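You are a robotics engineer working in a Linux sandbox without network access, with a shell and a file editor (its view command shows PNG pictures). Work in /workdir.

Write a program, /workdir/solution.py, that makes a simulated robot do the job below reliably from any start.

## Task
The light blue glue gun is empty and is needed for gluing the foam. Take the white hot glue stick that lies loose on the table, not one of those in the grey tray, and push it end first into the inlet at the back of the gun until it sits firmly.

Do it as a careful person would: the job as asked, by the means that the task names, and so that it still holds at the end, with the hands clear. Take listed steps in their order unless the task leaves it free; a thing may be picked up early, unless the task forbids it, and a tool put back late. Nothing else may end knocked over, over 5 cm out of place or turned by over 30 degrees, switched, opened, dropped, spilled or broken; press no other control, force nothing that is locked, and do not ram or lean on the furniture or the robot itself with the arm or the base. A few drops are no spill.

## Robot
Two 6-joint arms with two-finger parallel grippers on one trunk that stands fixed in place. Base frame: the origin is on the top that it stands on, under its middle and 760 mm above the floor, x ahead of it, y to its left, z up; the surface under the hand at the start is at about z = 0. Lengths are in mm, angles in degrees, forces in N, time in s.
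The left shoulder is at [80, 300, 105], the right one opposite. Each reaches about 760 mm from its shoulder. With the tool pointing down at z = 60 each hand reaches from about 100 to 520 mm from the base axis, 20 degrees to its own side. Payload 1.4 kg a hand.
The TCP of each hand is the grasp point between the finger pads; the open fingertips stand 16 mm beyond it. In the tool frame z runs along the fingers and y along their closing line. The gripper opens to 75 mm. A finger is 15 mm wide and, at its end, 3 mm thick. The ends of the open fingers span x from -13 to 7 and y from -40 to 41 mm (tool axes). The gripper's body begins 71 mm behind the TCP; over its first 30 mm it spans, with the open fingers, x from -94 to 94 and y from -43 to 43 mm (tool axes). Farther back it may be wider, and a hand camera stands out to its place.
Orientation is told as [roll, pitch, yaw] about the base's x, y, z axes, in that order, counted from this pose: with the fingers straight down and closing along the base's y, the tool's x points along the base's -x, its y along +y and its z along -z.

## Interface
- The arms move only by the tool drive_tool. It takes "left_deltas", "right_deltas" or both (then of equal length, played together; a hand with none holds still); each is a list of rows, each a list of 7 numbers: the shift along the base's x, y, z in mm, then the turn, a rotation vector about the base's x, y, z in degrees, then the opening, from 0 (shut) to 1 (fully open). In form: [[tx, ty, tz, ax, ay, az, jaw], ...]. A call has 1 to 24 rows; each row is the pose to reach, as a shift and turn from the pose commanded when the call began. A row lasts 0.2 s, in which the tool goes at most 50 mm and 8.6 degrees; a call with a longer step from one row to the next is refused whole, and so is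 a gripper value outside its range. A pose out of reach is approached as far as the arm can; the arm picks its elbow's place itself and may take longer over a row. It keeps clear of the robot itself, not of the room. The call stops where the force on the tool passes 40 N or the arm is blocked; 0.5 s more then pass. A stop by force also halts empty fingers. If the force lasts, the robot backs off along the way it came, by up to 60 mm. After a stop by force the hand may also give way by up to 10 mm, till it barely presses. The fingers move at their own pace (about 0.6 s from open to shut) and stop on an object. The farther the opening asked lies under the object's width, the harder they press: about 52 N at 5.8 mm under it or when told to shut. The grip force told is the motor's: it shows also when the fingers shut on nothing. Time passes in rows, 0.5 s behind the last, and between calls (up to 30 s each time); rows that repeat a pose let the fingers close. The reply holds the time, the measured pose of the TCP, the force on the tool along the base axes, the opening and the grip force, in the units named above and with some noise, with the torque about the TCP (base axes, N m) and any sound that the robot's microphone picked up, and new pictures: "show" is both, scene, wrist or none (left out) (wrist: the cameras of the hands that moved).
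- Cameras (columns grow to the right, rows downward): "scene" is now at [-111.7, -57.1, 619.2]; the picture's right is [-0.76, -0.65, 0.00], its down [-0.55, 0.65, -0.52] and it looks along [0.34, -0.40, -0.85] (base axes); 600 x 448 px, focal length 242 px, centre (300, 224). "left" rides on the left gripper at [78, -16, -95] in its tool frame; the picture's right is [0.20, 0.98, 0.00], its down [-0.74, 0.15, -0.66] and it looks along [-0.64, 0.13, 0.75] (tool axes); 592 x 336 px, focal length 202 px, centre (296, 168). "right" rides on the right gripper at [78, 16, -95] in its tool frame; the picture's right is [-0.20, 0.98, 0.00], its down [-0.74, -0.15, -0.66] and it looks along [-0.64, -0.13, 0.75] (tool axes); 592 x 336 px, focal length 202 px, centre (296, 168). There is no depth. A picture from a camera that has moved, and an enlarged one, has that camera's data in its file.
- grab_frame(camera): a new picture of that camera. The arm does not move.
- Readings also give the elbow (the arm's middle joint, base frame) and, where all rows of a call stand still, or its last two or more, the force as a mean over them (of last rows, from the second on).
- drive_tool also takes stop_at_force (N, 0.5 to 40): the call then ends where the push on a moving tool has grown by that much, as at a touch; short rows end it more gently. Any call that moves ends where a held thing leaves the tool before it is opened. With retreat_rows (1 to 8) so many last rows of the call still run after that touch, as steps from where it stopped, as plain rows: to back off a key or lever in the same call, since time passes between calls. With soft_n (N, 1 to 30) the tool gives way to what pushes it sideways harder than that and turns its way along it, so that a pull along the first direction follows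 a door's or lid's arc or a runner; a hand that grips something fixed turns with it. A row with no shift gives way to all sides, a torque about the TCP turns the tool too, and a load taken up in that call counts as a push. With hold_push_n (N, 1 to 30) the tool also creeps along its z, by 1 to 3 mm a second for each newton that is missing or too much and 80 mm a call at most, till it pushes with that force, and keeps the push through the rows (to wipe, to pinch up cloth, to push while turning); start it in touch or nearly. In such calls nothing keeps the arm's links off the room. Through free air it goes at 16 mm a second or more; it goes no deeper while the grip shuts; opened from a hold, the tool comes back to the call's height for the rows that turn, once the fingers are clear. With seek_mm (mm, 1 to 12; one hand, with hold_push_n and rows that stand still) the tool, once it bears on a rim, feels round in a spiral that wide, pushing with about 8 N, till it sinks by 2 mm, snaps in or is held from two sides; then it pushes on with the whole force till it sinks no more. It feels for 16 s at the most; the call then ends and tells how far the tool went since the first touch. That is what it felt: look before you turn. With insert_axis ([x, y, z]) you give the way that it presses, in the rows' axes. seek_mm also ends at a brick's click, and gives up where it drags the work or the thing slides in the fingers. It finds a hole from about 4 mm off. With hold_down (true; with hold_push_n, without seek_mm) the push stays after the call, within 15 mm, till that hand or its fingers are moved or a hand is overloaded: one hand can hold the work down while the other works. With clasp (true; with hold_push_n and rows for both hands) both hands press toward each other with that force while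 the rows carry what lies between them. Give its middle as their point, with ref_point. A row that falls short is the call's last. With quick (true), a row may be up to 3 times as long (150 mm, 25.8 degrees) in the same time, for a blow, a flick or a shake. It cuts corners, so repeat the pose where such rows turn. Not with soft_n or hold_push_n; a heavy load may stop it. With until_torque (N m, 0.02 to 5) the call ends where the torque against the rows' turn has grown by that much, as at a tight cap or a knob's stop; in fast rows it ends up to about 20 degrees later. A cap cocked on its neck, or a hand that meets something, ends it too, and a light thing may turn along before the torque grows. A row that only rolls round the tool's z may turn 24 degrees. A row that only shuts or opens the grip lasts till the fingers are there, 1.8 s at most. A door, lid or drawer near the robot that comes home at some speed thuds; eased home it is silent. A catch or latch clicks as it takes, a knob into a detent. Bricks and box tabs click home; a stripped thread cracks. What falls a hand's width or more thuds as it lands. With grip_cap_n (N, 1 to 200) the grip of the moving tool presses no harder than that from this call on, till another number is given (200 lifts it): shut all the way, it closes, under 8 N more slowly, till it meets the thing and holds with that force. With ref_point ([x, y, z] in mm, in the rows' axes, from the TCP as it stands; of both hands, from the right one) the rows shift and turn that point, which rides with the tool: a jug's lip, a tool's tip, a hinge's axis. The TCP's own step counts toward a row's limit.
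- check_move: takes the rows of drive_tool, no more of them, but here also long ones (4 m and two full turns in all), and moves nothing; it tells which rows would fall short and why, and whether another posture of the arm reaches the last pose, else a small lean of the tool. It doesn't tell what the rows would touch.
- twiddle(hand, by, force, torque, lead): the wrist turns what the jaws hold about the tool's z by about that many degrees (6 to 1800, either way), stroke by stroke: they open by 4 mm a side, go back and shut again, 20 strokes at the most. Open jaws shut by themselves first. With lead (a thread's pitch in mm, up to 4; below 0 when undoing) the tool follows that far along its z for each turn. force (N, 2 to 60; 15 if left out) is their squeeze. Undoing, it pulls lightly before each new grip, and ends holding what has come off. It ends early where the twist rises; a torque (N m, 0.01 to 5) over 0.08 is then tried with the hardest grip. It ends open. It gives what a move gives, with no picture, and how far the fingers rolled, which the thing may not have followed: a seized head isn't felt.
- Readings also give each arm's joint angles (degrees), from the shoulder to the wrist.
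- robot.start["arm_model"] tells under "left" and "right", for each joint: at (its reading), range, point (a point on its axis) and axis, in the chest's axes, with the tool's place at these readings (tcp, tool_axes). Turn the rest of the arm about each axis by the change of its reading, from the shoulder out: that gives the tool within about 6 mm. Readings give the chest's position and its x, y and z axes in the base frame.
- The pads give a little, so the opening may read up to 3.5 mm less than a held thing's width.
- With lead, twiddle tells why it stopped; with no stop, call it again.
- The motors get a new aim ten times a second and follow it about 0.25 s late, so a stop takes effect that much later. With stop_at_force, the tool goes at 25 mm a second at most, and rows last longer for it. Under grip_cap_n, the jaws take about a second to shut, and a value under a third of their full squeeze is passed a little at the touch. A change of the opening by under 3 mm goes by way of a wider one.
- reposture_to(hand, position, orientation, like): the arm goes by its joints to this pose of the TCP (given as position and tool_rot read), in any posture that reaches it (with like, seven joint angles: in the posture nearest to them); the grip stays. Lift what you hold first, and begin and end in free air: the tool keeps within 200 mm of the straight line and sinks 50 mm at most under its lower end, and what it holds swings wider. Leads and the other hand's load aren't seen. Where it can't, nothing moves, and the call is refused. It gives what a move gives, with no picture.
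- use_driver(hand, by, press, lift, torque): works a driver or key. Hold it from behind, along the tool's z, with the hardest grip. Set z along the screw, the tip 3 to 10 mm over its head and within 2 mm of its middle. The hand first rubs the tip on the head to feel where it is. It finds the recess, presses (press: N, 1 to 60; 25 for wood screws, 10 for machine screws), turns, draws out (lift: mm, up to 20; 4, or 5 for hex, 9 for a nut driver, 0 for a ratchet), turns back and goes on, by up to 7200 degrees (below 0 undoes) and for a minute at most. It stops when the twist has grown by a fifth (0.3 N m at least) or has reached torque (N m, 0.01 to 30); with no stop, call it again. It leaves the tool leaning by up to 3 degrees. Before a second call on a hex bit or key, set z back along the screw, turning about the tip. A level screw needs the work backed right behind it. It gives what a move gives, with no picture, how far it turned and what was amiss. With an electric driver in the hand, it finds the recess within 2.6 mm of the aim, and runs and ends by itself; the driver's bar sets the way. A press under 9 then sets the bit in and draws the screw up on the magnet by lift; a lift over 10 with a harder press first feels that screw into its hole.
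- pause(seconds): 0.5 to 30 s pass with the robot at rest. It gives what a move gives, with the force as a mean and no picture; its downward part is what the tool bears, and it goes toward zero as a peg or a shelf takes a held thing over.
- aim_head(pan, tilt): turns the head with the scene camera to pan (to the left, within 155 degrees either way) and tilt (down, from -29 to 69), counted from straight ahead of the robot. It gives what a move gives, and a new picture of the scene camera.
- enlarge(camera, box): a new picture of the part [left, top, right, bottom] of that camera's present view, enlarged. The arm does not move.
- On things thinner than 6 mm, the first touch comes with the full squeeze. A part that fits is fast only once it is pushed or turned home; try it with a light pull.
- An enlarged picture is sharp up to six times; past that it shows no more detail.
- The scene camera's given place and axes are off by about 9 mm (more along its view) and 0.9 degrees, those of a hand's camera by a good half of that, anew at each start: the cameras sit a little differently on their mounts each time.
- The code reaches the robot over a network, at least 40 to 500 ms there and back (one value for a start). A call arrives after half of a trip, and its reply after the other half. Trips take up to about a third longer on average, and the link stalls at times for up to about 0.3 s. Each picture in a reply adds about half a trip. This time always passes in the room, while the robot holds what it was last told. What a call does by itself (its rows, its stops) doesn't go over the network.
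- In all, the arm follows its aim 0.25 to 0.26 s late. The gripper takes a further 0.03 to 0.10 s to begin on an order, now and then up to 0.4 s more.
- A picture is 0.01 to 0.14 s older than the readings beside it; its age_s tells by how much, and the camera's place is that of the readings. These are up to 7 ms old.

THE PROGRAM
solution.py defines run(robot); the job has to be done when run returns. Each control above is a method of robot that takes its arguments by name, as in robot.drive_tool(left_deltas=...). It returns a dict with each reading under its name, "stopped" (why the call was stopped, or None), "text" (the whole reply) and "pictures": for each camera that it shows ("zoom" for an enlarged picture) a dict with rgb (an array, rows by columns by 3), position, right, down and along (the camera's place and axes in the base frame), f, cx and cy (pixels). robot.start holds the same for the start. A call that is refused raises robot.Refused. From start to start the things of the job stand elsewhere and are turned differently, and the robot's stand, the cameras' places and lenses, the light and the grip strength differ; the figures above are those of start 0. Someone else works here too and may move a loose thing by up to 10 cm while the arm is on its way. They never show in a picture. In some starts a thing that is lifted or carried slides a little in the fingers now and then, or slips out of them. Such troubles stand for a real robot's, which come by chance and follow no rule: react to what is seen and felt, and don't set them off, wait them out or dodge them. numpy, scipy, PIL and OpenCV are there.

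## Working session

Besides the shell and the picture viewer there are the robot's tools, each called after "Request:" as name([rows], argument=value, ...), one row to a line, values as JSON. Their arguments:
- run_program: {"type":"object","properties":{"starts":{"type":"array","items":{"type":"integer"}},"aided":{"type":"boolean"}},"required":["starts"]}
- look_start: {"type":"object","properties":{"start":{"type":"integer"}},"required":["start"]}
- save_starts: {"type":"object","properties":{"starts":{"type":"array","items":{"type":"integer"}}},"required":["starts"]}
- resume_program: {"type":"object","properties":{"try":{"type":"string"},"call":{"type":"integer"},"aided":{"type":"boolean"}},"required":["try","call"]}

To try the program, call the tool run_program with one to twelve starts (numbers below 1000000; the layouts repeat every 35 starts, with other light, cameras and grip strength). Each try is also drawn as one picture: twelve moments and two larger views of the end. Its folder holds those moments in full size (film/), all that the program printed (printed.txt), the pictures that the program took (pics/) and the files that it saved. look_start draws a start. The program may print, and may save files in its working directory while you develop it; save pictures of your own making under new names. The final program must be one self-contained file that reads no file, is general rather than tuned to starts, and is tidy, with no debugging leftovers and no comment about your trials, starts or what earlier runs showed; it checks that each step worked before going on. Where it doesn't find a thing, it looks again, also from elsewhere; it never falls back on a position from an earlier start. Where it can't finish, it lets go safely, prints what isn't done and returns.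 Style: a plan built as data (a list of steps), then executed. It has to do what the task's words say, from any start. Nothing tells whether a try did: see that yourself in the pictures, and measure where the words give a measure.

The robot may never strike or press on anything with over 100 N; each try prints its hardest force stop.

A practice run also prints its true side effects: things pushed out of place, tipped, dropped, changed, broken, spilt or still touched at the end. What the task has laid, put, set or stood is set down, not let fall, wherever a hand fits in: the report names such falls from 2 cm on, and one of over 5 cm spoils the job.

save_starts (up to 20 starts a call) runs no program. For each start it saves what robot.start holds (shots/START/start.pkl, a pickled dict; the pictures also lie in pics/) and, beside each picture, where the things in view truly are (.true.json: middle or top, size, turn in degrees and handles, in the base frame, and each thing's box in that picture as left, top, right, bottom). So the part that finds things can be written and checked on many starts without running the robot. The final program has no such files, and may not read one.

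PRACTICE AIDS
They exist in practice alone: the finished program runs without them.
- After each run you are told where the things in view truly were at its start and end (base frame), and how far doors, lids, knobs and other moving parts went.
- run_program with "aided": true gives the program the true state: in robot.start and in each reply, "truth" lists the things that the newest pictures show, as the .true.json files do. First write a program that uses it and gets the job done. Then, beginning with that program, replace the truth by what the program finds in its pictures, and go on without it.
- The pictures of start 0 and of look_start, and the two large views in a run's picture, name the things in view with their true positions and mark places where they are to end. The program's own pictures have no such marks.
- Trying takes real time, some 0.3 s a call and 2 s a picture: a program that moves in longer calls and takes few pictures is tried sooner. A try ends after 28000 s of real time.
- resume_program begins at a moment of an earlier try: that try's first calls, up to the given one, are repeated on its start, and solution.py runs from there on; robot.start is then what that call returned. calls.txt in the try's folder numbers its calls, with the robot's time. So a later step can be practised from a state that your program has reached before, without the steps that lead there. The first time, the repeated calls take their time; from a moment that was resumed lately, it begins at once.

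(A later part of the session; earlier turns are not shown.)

```bash
cd /workdir && sed -n 318,348p main.py; cat fine.py
```

```text
def spot_stick(job, arm, ends):
    """Takes up the arm's error, which may be large, by where its camera sees the lying stick from afar."""
    middle, way = ends.mean(0), unit(ends[0] - ends[1])
    for score, at, heading in stick_candidates(job.look(arm.side, middle, 125), middle, 125):
        seen = flat(heading) * np.sign(flat(heading) @ way)
        if score > 0.55 and np.linalg.norm(at - middle) < 60 and seen @ way > 0.96:
            return arm.correct(lying_frame(at, at - seen), lying_frame(middle, ends[1]))
    raise job.not_seen(arm.side, 'the stick is not where it was')


def centre_on_stick(job, arm, ends, reach, lean):
    """Takes up the arm's error by what its camera sees of the lying stick from close by."""
    line = stick_line(job.look(arm.side, ends.mean(0), 60 + reach), ends, reach, lean, reach + 5, arm.balls()[:FINGER_BALLS])
    if line is None:
        raise Setback('the stick is not where it was')
    ray = line - arm.eye()
    arm.correct(lying_frame(*(line + ray * (STICK_R - line[:, 2:]) / ray[:, 2:])), lying_frame(*ends))


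def touch_table(arm, pose):
    """Lowers the hand till it is stopped, and on till it no longer follows: friction alone can stop it early."""
    arm.move((pose[0] - 22 * Z, pose[1]), step=5, stop_at_force=6)
    for _ in range(8):
        position, axes = arm.pose()
        arm.move((position - 4 * Z, axes), step=4)
        if arm.pose()[0][2] > position[2] - 1.5 and position[2] < pose[0][2] + 16:
            return


from gunfit import *
def rim_points(pic, pose, every=2.0):
    """Points along the gun's visible outline: in the gun's frame, in the picture, and the outward normals."""
    hulls, found = outline(pic, pose), []
    for k, part in enumerate(GUN_SHELL):
        uv = project(pic, pose[0] + part @ pose[1].T)
        ring = cv2.convexHull(uv.astype(np.float32), returnPoints=False)[:, 0]
        ring = np.append(ring, ring[0])
        run = np.append(0, np.cumsum(np.linalg.norm(np.diff(uv[ring], axis=0), axis=1)))
        at = np.arange(0, run[-1], every * scale_at(pic, pose[0]))
        i = np.searchsorted(run, at, 'right') - 1
        share = ((at - run[i]) / (run[i + 1] - run[i]))[:, None]
        points = part[ring[i]] * (1 - share) + part[ring[i + 1]] * share
        along = unit(uv[ring[i + 1]] - uv[ring[i]])
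        here = project(pic, pose[0] + points @ pose[1].T)
        keep = inside(pic, here, 4) & (outline_distance([hulls[1 - k]], here) > 1.5 * scale_at(pic, pose[0]))
        found.append(np.hstack([points, here, along[:, ::-1] * [1, -1]])[keep])
    found = np.vstack(found)
    return found[:, :3], found[:, 3:5], found[:, 5:]


def scale_at(pic, point):
    """Pixels to the millimetre at a point."""
    return pic['f'] / max((point - pic['position']) @ pic['along'], 30.0)


def peak(values):
    """Place of each row's maximum, to a fraction of a sample, and its height."""
    i = np.clip(values.argmax(1), 1, values.shape[1] - 2)
    a, b, c = (values[np.arange(len(i)), i + k] for k in (-1, 0, 1))
    return i + np.clip(0.5 * (a - c) / np.minimum(a - 2 * b + c, -1e-9), -1, 1), b


def moved(pose, x, about=(45, 0, -15)):
    axes = Rot.from_rotvec(x[3:], degrees=True).as_matrix() @ pose[1]
    return pose[0] + (pose[1] - axes) @ about + x[:3], axes


def shift_onto_gun(pic, pose, reach):
    """The pose shifted across the view to where its silhouette covers the most blue."""
    shrink = max(1, int(scale_at(pic, pose[0]) * 1.5))
    mask = gun_mask(pic)[0]
    h, w = np.array(mask.shape) // shrink
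    blue = cv2.resize(mask[:h * shrink, :w * shrink].astype(np.float32), (w, h), interpolation=cv2.INTER_AREA) - 0.2
    pad = int(reach * scale_at(pic, pose[0]) / shrink) + 1
    match = cv2.matchTemplate(silhouette(pic, pose, shrink, pad).astype(np.float32), blue, cv2.TM_CCORR)
    shift = (pad - np.array(cv2.minMaxLoc(match)[3])) * shrink / scale_at(pic, pose[0])
    return pose[0] + shift[0] * pic['right'] + shift[1] * pic['down'], pose[1]


def refine_gun(pic, pose, reach=40):
    """The gun's pose as this camera sees it, fitted to the edge of the blue: (share of the outline found, pose)."""
    start = shift_onto_gun(pic, pose, reach) if reach else pose
    mask = gun_mask(pic)[0].astype(np.float32)
    rgb = cv2.GaussianBlur(pic['rgb'].astype(np.float32), (0, 0), 0.8)
    tint, x, share = rgb[..., 1] - rgb[..., 0], np.zeros(6), 0.0
    for span in (10, 7, 4, 2.5, 1.5, 1.5):
        points, uv, normal = rim_points(pic, moved(start, x))
        if len(points) < 20:
            return 0.0, pose
        px = scale_at(pic, start[0])
        gap = int(max(4, 2.0 * px))
        steps = np.arange(-int(2 * span * px) - gap - 2, int(2 * span * px) + gap + 3) / 2
        across = uv[:, None] + steps[None, :, None] * normal[:, None]
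        blue, fall = sample(mask, across), -np.gradient(sample(tint, across), axis=1)
        gain = np.clip(fall, 0, None)[:, gap:-gap] * blue[:, :-2 * gap] * (1 - blue[:, 2 * gap:])
        where, height = peak(gain * np.exp(-0.5 * (steps[gap:-gap] / (span * px)) ** 2))
        ok = height > 0.4
        if ok.sum() < 15:
            return 0.0, pose
        edge = uv + (steps[gap] + where / 2)[:, None] * normal

        def misfit(x):
            origin, axes = moved(start, x)
            off = ((project(pic, origin + points[ok] @ axes.T) - edge[ok]) * normal[ok]).sum(1) / px
            return np.append(off / (0.15 * span), x / [10, 10, 10, 2.5, 2.5, 2.5] * 0.7)

        for _ in range(6):
            r = misfit(x)
            weight = np.append(1 / np.sqrt(1 + r[:-6] ** 2), [3.0] * 6)
            slope = np.stack([misfit(x + 0.01 * d) - r for d in np.eye(6)], 1) / 0.01
            x = x - np.linalg.lstsq(slope * weight[:, None], r * weight, rcond=None)[0]
        share = (np.abs(misfit(x)[:-6]) * 0.15 * span < max(0.5, 0.8 / px)).sum() / len(points)
    return float(share), moved(start, x)


def stick_sides(pic, a, b, reach, lean, balls=NOTHING):
    """The stick's long edges near the line from a to b, but for what spheres hide: (score, middles at a and b, width)."""
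    length = np.linalg.norm(b - a)
    way = (b - a) / length
    side = unit(np.cross(way, a - pic['position']))
    cell = max(0.1, 0.5 / scale_at(pic, (a + b) / 2))
    s = np.arange(-length / 2, length / 2, 1.0)
    points = (a + b) / 2 + s[:, None] * way
    s = s[inside(pic, project(pic, points), 4) & (view_past(balls, pic['position'], points) > 0)]
    if len(s) < 12:
        return 0.0, np.array([a, b]), 2 * STICK_R
    extra = STICK_R + 3 + length / 2 * np.tan(np.radians(lean))
    t = np.arange(-reach - extra, reach + extra, cell)
    uv = project(pic, (a + b) / 2 + s[:, None, None] * way + t[None, :, None] * side)
    strip = ndi.uniform_filter1d(sample(log_colour(pic, 0.7), uv), 3, axis=0)
    seen = inside(pic, uv, 2)
    blur = max(0.3, 1.2 / scale_at(pic, (a + b) / 2))
    slope = ndi.gaussian_filter1d(strip, blur / cell, axis=1, order=1) * blur / cell * 2.5
    rise = slope[..., 2] + (slope[..., 2] - slope[..., 0])
    edges = [np.tanh((np.maximum(k * rise, 0) + 0.4 * np.maximum(-k * rise, 0)) / 0.15) * seen for k in (1, -1)]
    pale = np.clip((strip.min(2) - np.log(60)) / 0.4, 0, 1)
    rows, best = np.arange(len(s))[:, None], (0.0,)
    half = np.arange(int(0.88 * STICK_R / cell), int(1.14 * STICK_R / cell) + 1)
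    middles = np.nonzero(np.abs(t) <= reach)[0]
    for tilt in np.tan(np.radians(np.arange(-lean, lean + 0.01, 0.5))):
        cols = np.clip(np.arange(len(t)) + np.round(s * tilt / cell).astype(int)[:, None], 0, len(t) - 1)
        low, high, light = (e[rows, cols].mean(0) for e in (*edges, pale))
        score = np.sqrt(low[middles[:, None] - half] * high[middles[:, None] + half]) * light[middles, None]
        i, j = np.unravel_index(score.argmax(), score.shape)
        if score[i, j] > best[0]:
            best = (float(score[i, j]), t[middles[i]], half[j] * cell, tilt)
    if not best[0]:
        return 0.0, np.array([a, b]), 2 * STICK_R
    fit, near = np.array(best[1:]), np.arange(-int(max(0.9, 2 * blur) / cell), int(max(0.9, 2 * blur) / cell) + 1)
    rows, terms = np.vstack([rows, rows]), np.array([(1, k, along) for k in (-1, 1) for along in s])
    for _ in range(2):
        cols = np.clip(np.round((terms @ fit - t[0]) / cell).astype(int)[:, None] + near, 0, len(t) - 1)
        where, height = peak(np.abs(rise[rows, cols]) * seen[rows, cols])
        at = t[cols[:, 0]] + where * cell
        for _ in range(5):
            weight = np.tanh(height / 0.15) / np.sqrt(1 + ((at - terms @ fit) / 0.2) ** 2) + 1e-3
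            fit = np.linalg.lstsq(np.vstack([terms * weight[:, None], Y]), np.append(at * weight, STICK_R), rcond=None)[0]
    return best[0], np.array([a, b]) + np.outer(fit[0] + fit[2] * length * np.array([-0.5, 0.5]), side), 2 * fit[1]


def stick_end(pic, body, end, short, long):
    """Where the stick ends, up to so much short of or beyond the expected end: (score, distance beyond it)."""
    way, view = unit(end - body), unit(end - pic['position'])
    side = unit(np.cross(way, view))
    stretch = 1 / max(0.4, np.linalg.norm(np.cross(way, view)))
    bulge = 0.85 * STICK_R * abs(way @ view) * stretch
    s, t = bulge + np.arange(-short - 9 * stretch, long + 9 * stretch, 0.25 * stretch), np.arange(-5.5, 5.6, 0.5)
    uv = project(pic, end + s[:, None, None] * way + t[None, :, None] * side)
    strip = sample(log_colour(pic, 0.7), uv)
    strip = 2 * strip[..., 2] - strip[..., 0]
    smooth = ndi.uniform_filter1d(strip, 5, axis=0)
    sides = np.tanh(np.minimum(np.abs(smooth[:, 2] - smooth[:, 6]), np.abs(smooth[:, -3] - smooth[:, -7])) / 0.12)
    across = np.tanh(np.abs(ndi.gaussian_filter1d(strip[:, 7:-7], 2, axis=0, order=1)) * 5 / 0.3).mean(1)
    before, after = (ndi.uniform_filter1d(np.roll(sides, k), 24) for k in (18, -18))
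    score = (before - after + across) * (s - bulge >= -short) * (s - bulge <= long) * inside(pic, uv[:, 11], 6)
    return float(score.max() / 2), s[score.argmax()] - bulge


def stick_line(pic, ends, reach, lean, slip, balls=NOTHING):
    """The stick as it is seen near two ends, of which the first is its tip, give or take slip; None if it isn't."""
    inset = 2 + slip / 2
    score, line, width = stick_sides(pic, ends[0] - inset * unit(ends[0] - ends[1]), ends[1], reach, lean, balls)
    if score < 0.5 or abs(width - 2 * STICK_R) > 1.6:
        return None
    way = unit(line[0] - line[1])
    tip = line[0] + inset * way
    score, beyond = stick_end(pic, line[1], tip, slip, slip) if slip else (0, 0)
    return np.array([tip + beyond * (score > 0.5) * way, line[1]])


def lying_stick(pic, ends, reach, lean=8):
    """Measures a stick that lies about between two ends: (score of its sides, of each end, the ends, the width)."""
    middle, way = ends.mean(0), unit(ends[1] - ends[0])
    score, line, width = stick_sides(pic, middle - 42 * way, middle + 42 * way, reach, lean)
    a, b = on_plane(pic, project(pic, line), middle[2])
    ends = (a + b) / 2 + np.outer([-0.5, 0.5], STICK_LEN * unit(b - a))
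    found = [stick_end(pic, ends[1 - k], ends[k], reach + 8, reach + 8) for k in (0, 1)]
    scores, beyond = np.array(found).T
    return score, scores, ends + np.outer(beyond * [-1, 1], unit(b - a)), width


def loose_stick_score(pic, ends, reach, lean=8):
    """How much the thing about between two ends is like a glue stick that lies on the bare table: (score, ends)."""
    sides, tips, ends, width = lying_stick(pic, ends, reach, lean)
    way, along = unit(ends[1] - ends[0]), np.linspace(*ends, 30)[2:-2]
    colour = sample(log_colour(pic), project(pic, along + np.outer([0, -8, 8], np.cross(Z, way))[:, None]))
    warm = np.median(colour[..., 0] - colour[..., 2], axis=1)
    bare = np.clip((warm[1:].max() - warm[0]) / 0.06 + 0.3, 0, 1) * np.clip((warm[1:].max() + 0.05) / 0.1, 0, 1)
    length = np.clip(1.6 - abs(np.linalg.norm(ends[1] - ends[0]) - STICK_LEN) / 12, 0.3, 1)
    thick = np.clip(2.2 - abs(width - 2 * STICK_R - 0.1) / 0.7, 0, 1)
    return float(sides * bare * length * thick * np.clip(0.4 + tips.mean(), 0, 1)), ends


def clutter(pic, points):
    """At points of the table: how little it looks like bare wood, and how dark it is, each from 0 to 1."""
    colour = log_colour(pic)
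    warm, light = colour[..., 0] - colour[..., 2], colour[..., 0]
    wood = np.percentile(warm, 75)
    uv = project(pic, points)
    rows = uv.reshape(-1, uv.shape[-2], 2)
    other = np.clip((wood - sample(warm, rows)) / 0.1 - 1, 0, 1).reshape(uv.shape[:-1])
    dark = np.clip((np.median(light[warm >= wood]) - sample(light, rows)) / 0.3 - 1.3, 0, 1).reshape(uv.shape[:-1])
    return other * inside(pic, uv), dark * inside(pic, uv)


def crossing(sightings, tip, way, reach, lean):
    """Tip and way of a stick, in the gun's frame, that best fit its sightings (eye, line) and what was expected.

    The last of the sightings tells where it ends."""
    planes = [(eye, unit(np.cross(*(line - eye))), back) for eye, line in sightings for back in (5, 40)]
    eye, line = sightings[-1]
    planes.append((eye, unit(np.cross(planes[-1][1], line[0] - eye)), 0))
    rows = [[*normal, *(-back * normal[1:])] for _, normal, back in planes]
    values = [(eye - tip + back * way) @ normal for eye, normal, back in planes]
    doubt = np.array([reach, reach, reach, np.radians(lean), np.radians(lean)])
    change = np.linalg.lstsq(np.vstack([rows, np.diag(0.25 / doubt)]), np.append(values, np.zeros(5)), rcond=None)[0]
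    return tip + change[:3], unit(way + [0, *change[3:]])


FINGER_END = np.array([4.0, 2.4, 16.0])  # a finger's front corner, its y counted from the pad
FINGER_OUTLINES = ([(-22, 29), (-1.5, 0), (2, 0.5), (6.3, 10.7), (9, 32)], [(2, 35), (-2, 9), (-2, 1), (2, 0), (21, 29)])


def camera_by_fingers(pic, gap):
    """Where a hand's camera really sits, from the open fingertips in a picture posed in the tool frame."""
    light = np.log(cv2.GaussianBlur(pic['rgb'].astype(np.float32).mean(2), (0, 0), 0.6) + 12)
    near = np.sign(pic['position'][1])
    corners = np.array([(FINGER_END + gap / 2 * Y) * [1, s, 1] for s in (-near, near)])
    expected = project(pic, corners)
    grid = np.stack(np.meshgrid(np.arange(-30, 30, 0.5), np.arange(-24, 24, 0.5)), -1)
    found = []
    for at, line in zip(expected, np.array(FINGER_OUTLINES)):
        score = 0
        for a, b in zip(line, line[1:]):
            out = 1.7 * unit((b - a)[::-1] * [1, -1])
            for point in np.linspace(a, b, int(np.linalg.norm(b - a) / 2) + 3)[1:-1]:
                there, here = (sample(light, at + grid + (point + k * out) * [near, 1]) for k in (1, -1))
                score = score + np.tanh((there - here) / 0.5) / (1 + point[1] / 30)
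        tops = np.argwhere(score == ndi.maximum_filter(score, 9))
        found.append(sorted(((score[i, j], *(at + grid[i, j])) for i, j in tops), reverse=True)[:5])
    best = (0.0, pic['position'])
    for pair in ((a, b) for a in found[0] for b in found[1]):
        across = np.eye(3) - np.einsum('ni,nj->nij', *[rays(pic, np.array(pair)[:, 1:])] * 2)
        eye = np.linalg.solve(across.sum(0), np.einsum('nij,nj->i', across, corners))
        miss = np.linalg.norm(np.einsum('nij,nj->ni', across, corners - eye))
        score = min(pair[0][0], pair[1][0]) / 28
        if miss < 3 and np.linalg.norm(eye - pic['position']) < 35 and score > best[0]:
            best = (score, eye)
    return best


def posed_in(pose, pic):
    """The picture with its camera's place and axes told in another frame."""
    return {**pic, 'position': within(pose, pic['position']), **{k: pic[k] @ pose[1] for k in ('right', 'down', 'along')}}


def posed_by(pose, pic):
    """The reverse of posed_in."""
    return {**pic, 'position': place(pose, pic['position']), **{k: pose[1] @ pic[k] for k in ('right', 'down', 'along')}}
```

```bash
cd /workdir && cat kin.py vis.py gunfit.py
```

```text
from collections import namedtuple
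from contextlib import suppress

import cv2
import numpy as np
from scipy import ndimage as ndi
from scipy.sparse.csgraph import dijkstra
from scipy.spatial.transform import Rotation as Rot, Slerp

# ---------------------------------------------------------------- geometry
# A pose is (position, axes); the columns of axes are the frame's x, y and z.
X, Y, Z = np.eye(3)


def unit(v):
    v = np.asarray(v, float)
    return v / np.maximum(np.linalg.norm(v, axis=-1, keepdims=True), 1e-9)


def turn(axis, degrees):
    return Rot.from_rotvec(np.multiply.outer(degrees, unit(axis)), degrees=True).as_matrix()


def turn_between(a, b):
    """The rotation vector, in degrees, that takes the axes a to the axes b."""
    return Rot.from_matrix(b @ a.T).as_rotvec(degrees=True)


def turn_onto(a, b):
    """The least turn that takes the way a to the way b."""
    return turn(np.cross(a, b), np.degrees(np.arctan2(np.linalg.norm(np.cross(a, b)), a @ b)))


def flat(degrees):
    return np.array([np.cos(np.radians(degrees)), np.sin(np.radians(degrees)), 0.0])


def heading_of(v):
    return float(np.degrees(np.arctan2(v[1], v[0])))


def place(pose, points):
    return pose[0] + np.asarray(points, float) @ pose[1].T


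def within(pose, points):
    return (np.asarray(points, float) - pose[0]) @ pose[1]


def shifted(pose, by):
    """The pose moved along its own axes."""
    return pose[0] + pose[1] @ np.asarray(by, float), pose[1]


# ---------------------------------------------------------------- the arms' kinematics
# Joints: swing, shoulder, elbow, wrist pitch, wrist yaw, roll.
UPPER_ARM, FOREARM, FOREARM_BEND, WRIST, HAND, CRANK = 264.0, 252.3, np.radians(13.77), 73.8, 166.6, 43.8
LOWEST, HIGHEST = np.array([-140, -88, 2, -88, -88, -118.0]), np.array([140, 118, 175, 88, 88, 118.0])
BASE = {'left': np.array([60, 300, 105.0]), 'right': np.array([60, -300, 105.0])}
OTHER = {'left': 'right', 'right': 'left'}
PARKED = np.array([0, -25, 62, 80, 0, 0.0])


def forward(side, q):
    """Tool position, tool axes and the places of shoulder, elbow, the two wrist joints and the wrist's motor."""
    a = np.radians(q)[..., None]
    out = np.cos(a[..., 0, :]) * X + np.sin(a[..., 0, :]) * Y
    lean = lambda t: np.sin(t) * out + np.cos(t) * Z
    pitch = a[..., 1, :] + a[..., 2, :] + a[..., 3, :]
    shoulder = BASE[side] + 20 * out
    elbow = shoulder + UPPER_ARM * lean(a[..., 1, :])
    wrist = elbow + FOREARM * lean(a[..., 1, :] + a[..., 2, :] - FOREARM_BEND)
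    knuckle = wrist + WRIST * lean(pitch)
    z = np.cos(a[..., 4, :]) * lean(pitch) + np.sin(a[..., 4, :]) * np.cross(Z, out)
    x = lean(pitch + np.pi / 2)
    joints = shoulder, elbow, wrist, knuckle, knuckle - 62 * x
    x = np.cos(a[..., 5, :]) * x + np.sin(a[..., 5, :]) * np.cross(z, x)
    return knuckle + HAND * z + CRANK * x, np.stack([x, np.cross(z, x), z], -1), joints


def inverse(side, position, axes):
    """Joint angles for a tool pose, and how many degrees they stay from their limits (below 0: out of reach)."""
    x, z = axes[..., 0], axes[..., 2]
    knuckle = position - HAND * z - CRANK * x - BASE[side]
    radius, out = np.hypot(knuckle[..., 0], knuckle[..., 1]), unit(knuckle * [1, 1, 0])
    yaw = np.arcsin(np.clip((z * np.cross(Z, out)).sum(-1), -1, 1))
    pitch = np.arctan2((z * out).sum(-1), z[..., 2]) % (2 * np.pi)
    r, h = radius - 20 - WRIST * np.sin(pitch), knuckle[..., 2] - WRIST * np.cos(pitch)
    stretch = (r * r + h * h - UPPER_ARM ** 2 - FOREARM ** 2) / (2 * UPPER_ARM * FOREARM)
    fold = np.arccos(np.clip(stretch, -1, 1))
    shoulder = np.arctan2(r, h) - np.arctan2(FOREARM * np.sin(fold), UPPER_ARM + FOREARM * np.cos(fold))
    level = np.cos(pitch)[..., None] * out - np.sin(pitch)[..., None] * Z
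    roll = np.arctan2((x * np.cross(z, level)).sum(-1), (x * level).sum(-1))
    q = np.degrees(np.stack([np.arctan2(out[..., 1], out[..., 0]), shoulder, fold + FOREARM_BEND,
                             pitch - shoulder - fold - FOREARM_BEND, yaw, roll], -1))
    margin = np.minimum(q - LOWEST, HIGHEST - q).min(-1)
    margin = np.minimum(margin, np.where(stretch < 1, np.degrees(fold) / 2 - 6, -100 * (stretch - 1) - 6))
    return q, np.minimum(margin, (radius - 70) / 3)
from kin import *
STICK_LEN, STICK_R = 100.0, 3.5
NOTHING = np.zeros((0, 4))  # an empty set of spheres (x, y, z, radius)


def project(pic, points):
    d = np.asarray(points, float) - pic['position']
    z = np.maximum(d @ pic['along'], 1.0)
    return np.stack([pic['cx'] + pic['f'] * (d @ pic['right']) / z,
                     pic['cy'] + pic['f'] * (d @ pic['down']) / z], -1)


def rays(pic, uv):
    uv = np.asarray(uv, float)
    return unit(pic['along'] + (uv[..., :1] - pic['cx']) / pic['f'] * pic['right']
                + (uv[..., 1:] - pic['cy']) / pic['f'] * pic['down'])


def on_plane(pic, uv, z):
    d = rays(pic, uv)
    return pic['position'] + d * (z - pic['position'][2]) / np.minimum(d[..., 2:], -1e-3)


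def inside(pic, uv, border=1):
    h, w = pic['rgb'].shape[:2]
    return (uv >= border).all(-1) & (uv[..., 0] <= w - border) & (uv[..., 1] <= h - border)


def view_past(balls, eye, points):
    """For each line of sight from an eye to a point, how far it passes from the spheres."""
    way, length = unit(points - eye), np.linalg.norm(points - eye, axis=-1)
    d = balls[..., None, :, :3] - eye[..., None, :]
    along = np.clip((d * way[:, None]).sum(-1), 0, length[:, None])
    return (np.linalg.norm(d - along[..., None] * way[:, None], axis=-1) - balls[..., None, :, 3]).min(-1, initial=500)


def sample(img, uv):
    uv = (uv - 0.5).astype(np.float32)
    return cv2.remap(img, uv[..., 0], uv[..., 1], cv2.INTER_LINEAR, borderMode=cv2.BORDER_REPLICATE)


def log_colour(pic, blur=0.6):
    return np.log(cv2.GaussianBlur(pic['rgb'].astype(np.float32), (0, 0), blur) + 12)


def stick_candidates(pic, centre, half, z=STICK_R, cell=1.5, most=6):
    """Pale bars of the stick's size on the table, best first: (score, middle, heading)."""
    img = log_colour(pic)
    n = int(half / cell)
    grid = np.arange(-n, n + 1) * cell
    steps = lambda mm: int(round(mm / cell))

    def patch(deg):
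        pts = np.array([*centre[:2], z]) + grid[None, :, None] * flat(deg) + grid[:, None, None] * flat(deg + 90)
        uv = project(pic, pts)
        return pts, sample(img, uv), inside(pic, uv)

    _, top, seen = patch(0)
    warm = (top[..., 0] - top[..., 2])[seen]
    if warm.size < 100:
        return []
    wood = np.percentile(warm, 75)
    found = []
    for deg in range(0, 180, 3):
        pts, top, seen = patch(deg)
        top = ndi.uniform_filter(top, (max(1, steps(3)), steps(5), 1))
        blue, warm = top[..., 2], top[..., 0] - top[..., 2]
        sides = lambda a, mm: (np.roll(a, steps(mm), 0), np.roll(a, -steps(mm), 0))
        core = np.minimum(*sides(blue, 1.5))
        ridge = np.clip((core - np.maximum(*sides(blue, 7))) / 0.12, -0.5, 1) * seen
        pale = np.clip((np.maximum(*sides(warm, 7.5)) - warm) / 0.08, 0, 1)
        ridge = np.where(ridge > 0, ridge * pale, ridge)
        woody = np.clip((warm - wood + 0.22) / 0.1, 0, 1)
        mean = lambda a, mm: ndi.uniform_filter1d(a, steps(mm), axis=1, mode='constant')
        tail = mean(np.maximum(ridge, 0), 15)
        beyond = np.roll(tail, steps(62), 1) + np.roll(tail, -steps(62), 1)
        score = mean(ridge, 96) * (0.6 + 0.2 * mean(sum(sides(woody, 9)), 110)) - 0.2 * beyond
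        score[:, :steps(45)] = score[:, -steps(45):] = score[:steps(10)] = score[-steps(10):] = 0
        for i, j in zip(*np.nonzero((score > 0.3) & (score == ndi.maximum_filter(score, (5, 21))))):
            found.append((float(score[i, j] + 0.01 * (core[i, j] - blue[i - steps(7), j])), pts[i, j], float(deg)))
    best = []
    for c in sorted(found, key=lambda c: -c[0]):
        if all(np.linalg.norm(c[1] - b[1]) > 40 for b in best):
            best.append(c)
    return best[:most]
from vis import *
# The gun's frame: origin in the middle of the inlet's face, x into the barrel, z to the gun's top.
BARREL_SLOPE, INLET_HEIGHT = 36.0, 94.0
RING_R, BORE_R = 7.0, 4.0
DARK_MARKS = np.array([[0, 0, 4], [48, 0, 22], [72, 0, 20.5], [112, 0, 2]])  # ring, lamp, dot, nozzle


def gun_shell():
    arc = np.radians(np.linspace(0, 90, 5))
    barrel = [(x, s * (w - r + r * np.cos(a)), z + up * r * np.sin(a))
              for x, top, foot, w, r in [(2.0, 9.5, -11.3, 9.5, 4), (7.7, 14.4, -17.6, 13.5, 7.6),
                                         (36.4, 21.7, -17, 13.5, 7.9), (83.8, 20.3, -16.8, 13.5, 7.4),
                                         (94, 14.8, -11.3, 12.6, 6.5), (101, 7.3, -7.8, 7, 6.3)]
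              for z, up in ((top - r, 1), (foot + r, -1)) for s in (1, -1) for a in arc]
    handle = [(x + r * np.cos(a), s * w, z + r * np.sin(a))
              for x, z in [(6.5, -16.9), (36.2, -14.7), (21.3, -95.9), (-6.5, -96)]
              for r, w in ((2.9, 9.2), (2.0, 11.2), (0, 12.1)) for s in (1, -1)
              for a in np.radians(np.arange(0, 360, 45))]
    return np.array(barrel), np.unique(np.round(handle, 2), axis=0)


GUN_SHELL = gun_shell()


def standing(inlet_xy, heading):
    return np.array([*inlet_xy[:2], INLET_HEIGHT]), turn([0, 0, 1], heading) @ turn([0, 1, 0], BARREL_SLOPE)


def blueness(pic):
    c = cv2.GaussianBlur(pic['rgb'].astype(np.float32), (0, 0), 0.8)
    return (c[..., 1] - c[..., 0]) / (c[..., 1] + c[..., 0] + 10), c.max(2)


def outline(pic, pose):
    """The convex outlines of barrel and handle in the picture."""
    hulls = []
    for part in GUN_SHELL:
        uv = project(pic, pose[0] + part @ pose[1].T)
        hulls.append(uv[cv2.convexHull(uv.astype(np.float32), returnPoints=False)[:, 0]])
    return hulls


def outline_distance(hulls, uv):
    """Signed distance in pixels of points from the gun's outline, below zero inside."""
    each = []
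    for h in hulls:
        edge = np.roll(h, -1, 0) - h
        normal = unit(np.stack([edge[:, 1], -edge[:, 0]], 1))
        each.append((uv @ normal.T - (h * normal).sum(1)).max(1))
    return np.min(each, 0)


def silhouette(pic, pose, shrink, pad=0):
    """The gun's silhouette in a shrunk picture with a border of pad pixels about it."""
    mask = np.zeros(np.array(pic['rgb'].shape[:2]) // shrink + 2 * pad, np.uint8)
    for hull in outline(pic, pose):
        cv2.fillConvexPoly(mask, np.clip((hull / shrink + pad - 0.5) * 16, -1e6, 1e6).astype(np.int32), 1, shift=4)
    return mask > 0


def gun_mask(pic):
    """Light blue pixels, the threshold set between the strongest blue in view and neutral grey."""
    blue, light = blueness(pic)
    lit = np.where(light > 45, blue, -1)
    strong = np.percentile(lit, 99)
    return ndi.binary_opening(lit > max(0.03, strong - 0.12), iterations=1), light


def gun_places(pic):
    """Where there is much light blue in the picture, likeliest first."""
    blue, light = blueness(pic)
    mm = 800 / pic['f']
    mass = cv2.GaussianBlur(np.clip(blue - 0.04, 0, 0.12) * (light > 70), (0, 0), 18 / mm)
    rows, cols = np.nonzero((mass == ndi.maximum_filter(mass, int(100 / mm))) & (mass > 0.01))
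    order = np.argsort(-mass[rows, cols])
    return list(on_plane(pic, np.stack([cols, rows], 1)[order].reshape(-1, 2), 60))


def fit_standing_gun(pic, near):
    """The standing gun whose silhouette best covers the blue about a place: (overlap, pose)."""
    mask, light = gun_mask(pic)
    h, w = mask.shape
    uv = np.stack(np.meshgrid(np.arange(w), np.arange(h)), -1) + 0.5
    mask &= np.linalg.norm(on_plane(pic, uv, 60) - near, axis=-1) < 130
    small = cv2.resize(mask.astype(np.float32), (w // 2, h // 2), interpolation=cv2.INTER_AREA)

    def gain(x):
        cover = silhouette(pic, standing(x[:2], x[2]), 2)
        return (small[cover].sum() * 2 - cover.sum()) / max(cover.sum(), 1), cover

    trials = []
    for heading in range(0, 360, 12):
        cover = gain([*near[:2], heading])[1].astype(np.float32)
        if cover.any():
            pad = 70
            match = cv2.matchTemplate(cv2.copyMakeBorder(small, pad, pad, pad, pad, cv2.BORDER_CONSTANT), cover, cv2.TM_CCORR)
            shift = 2.0 * (np.array(cv2.minMaxLoc(match)[3]) - pad)
            inlet = on_plane(pic, project(pic, [*near[:2], INLET_HEIGHT]) + shift, INLET_HEIGHT)
            trials.append(np.array([*inlet[:2], heading]))
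    best = (0.0, standing(near, 0))
    if mask.sum() < 50:
        return best
    body = np.percentile(light[mask], 70)
    darkest = ndi.minimum_filter(light, max(1, int(5 * pic['f'] / np.linalg.norm(near - pic['position']))))
    for x in sorted(trials, key=lambda x: -gain(x)[0])[:6]:
        now = gain(x)[0]
        for step in (4, 2, 1, 0.5):
            for _ in range(12):
                value, y = max(((gain(x + d)[0], x + d) for d in step * np.vstack([np.eye(3), -np.eye(3)])),
                               key=lambda t: t[0])
                if value <= now:
                    break
                now, x = value, y
        origin, axes = standing(x[:2], x[2])
        marks = sample(darkest, project(pic, origin + DARK_MARKS @ axes.T)[None])
        score = 0.35 * (now + 1) + 0.3 * np.clip(2.5 - 3 * marks / body, 0, 1).mean()
        if score > best[0]:
            best = (float(score), (origin, axes))
    return best
```

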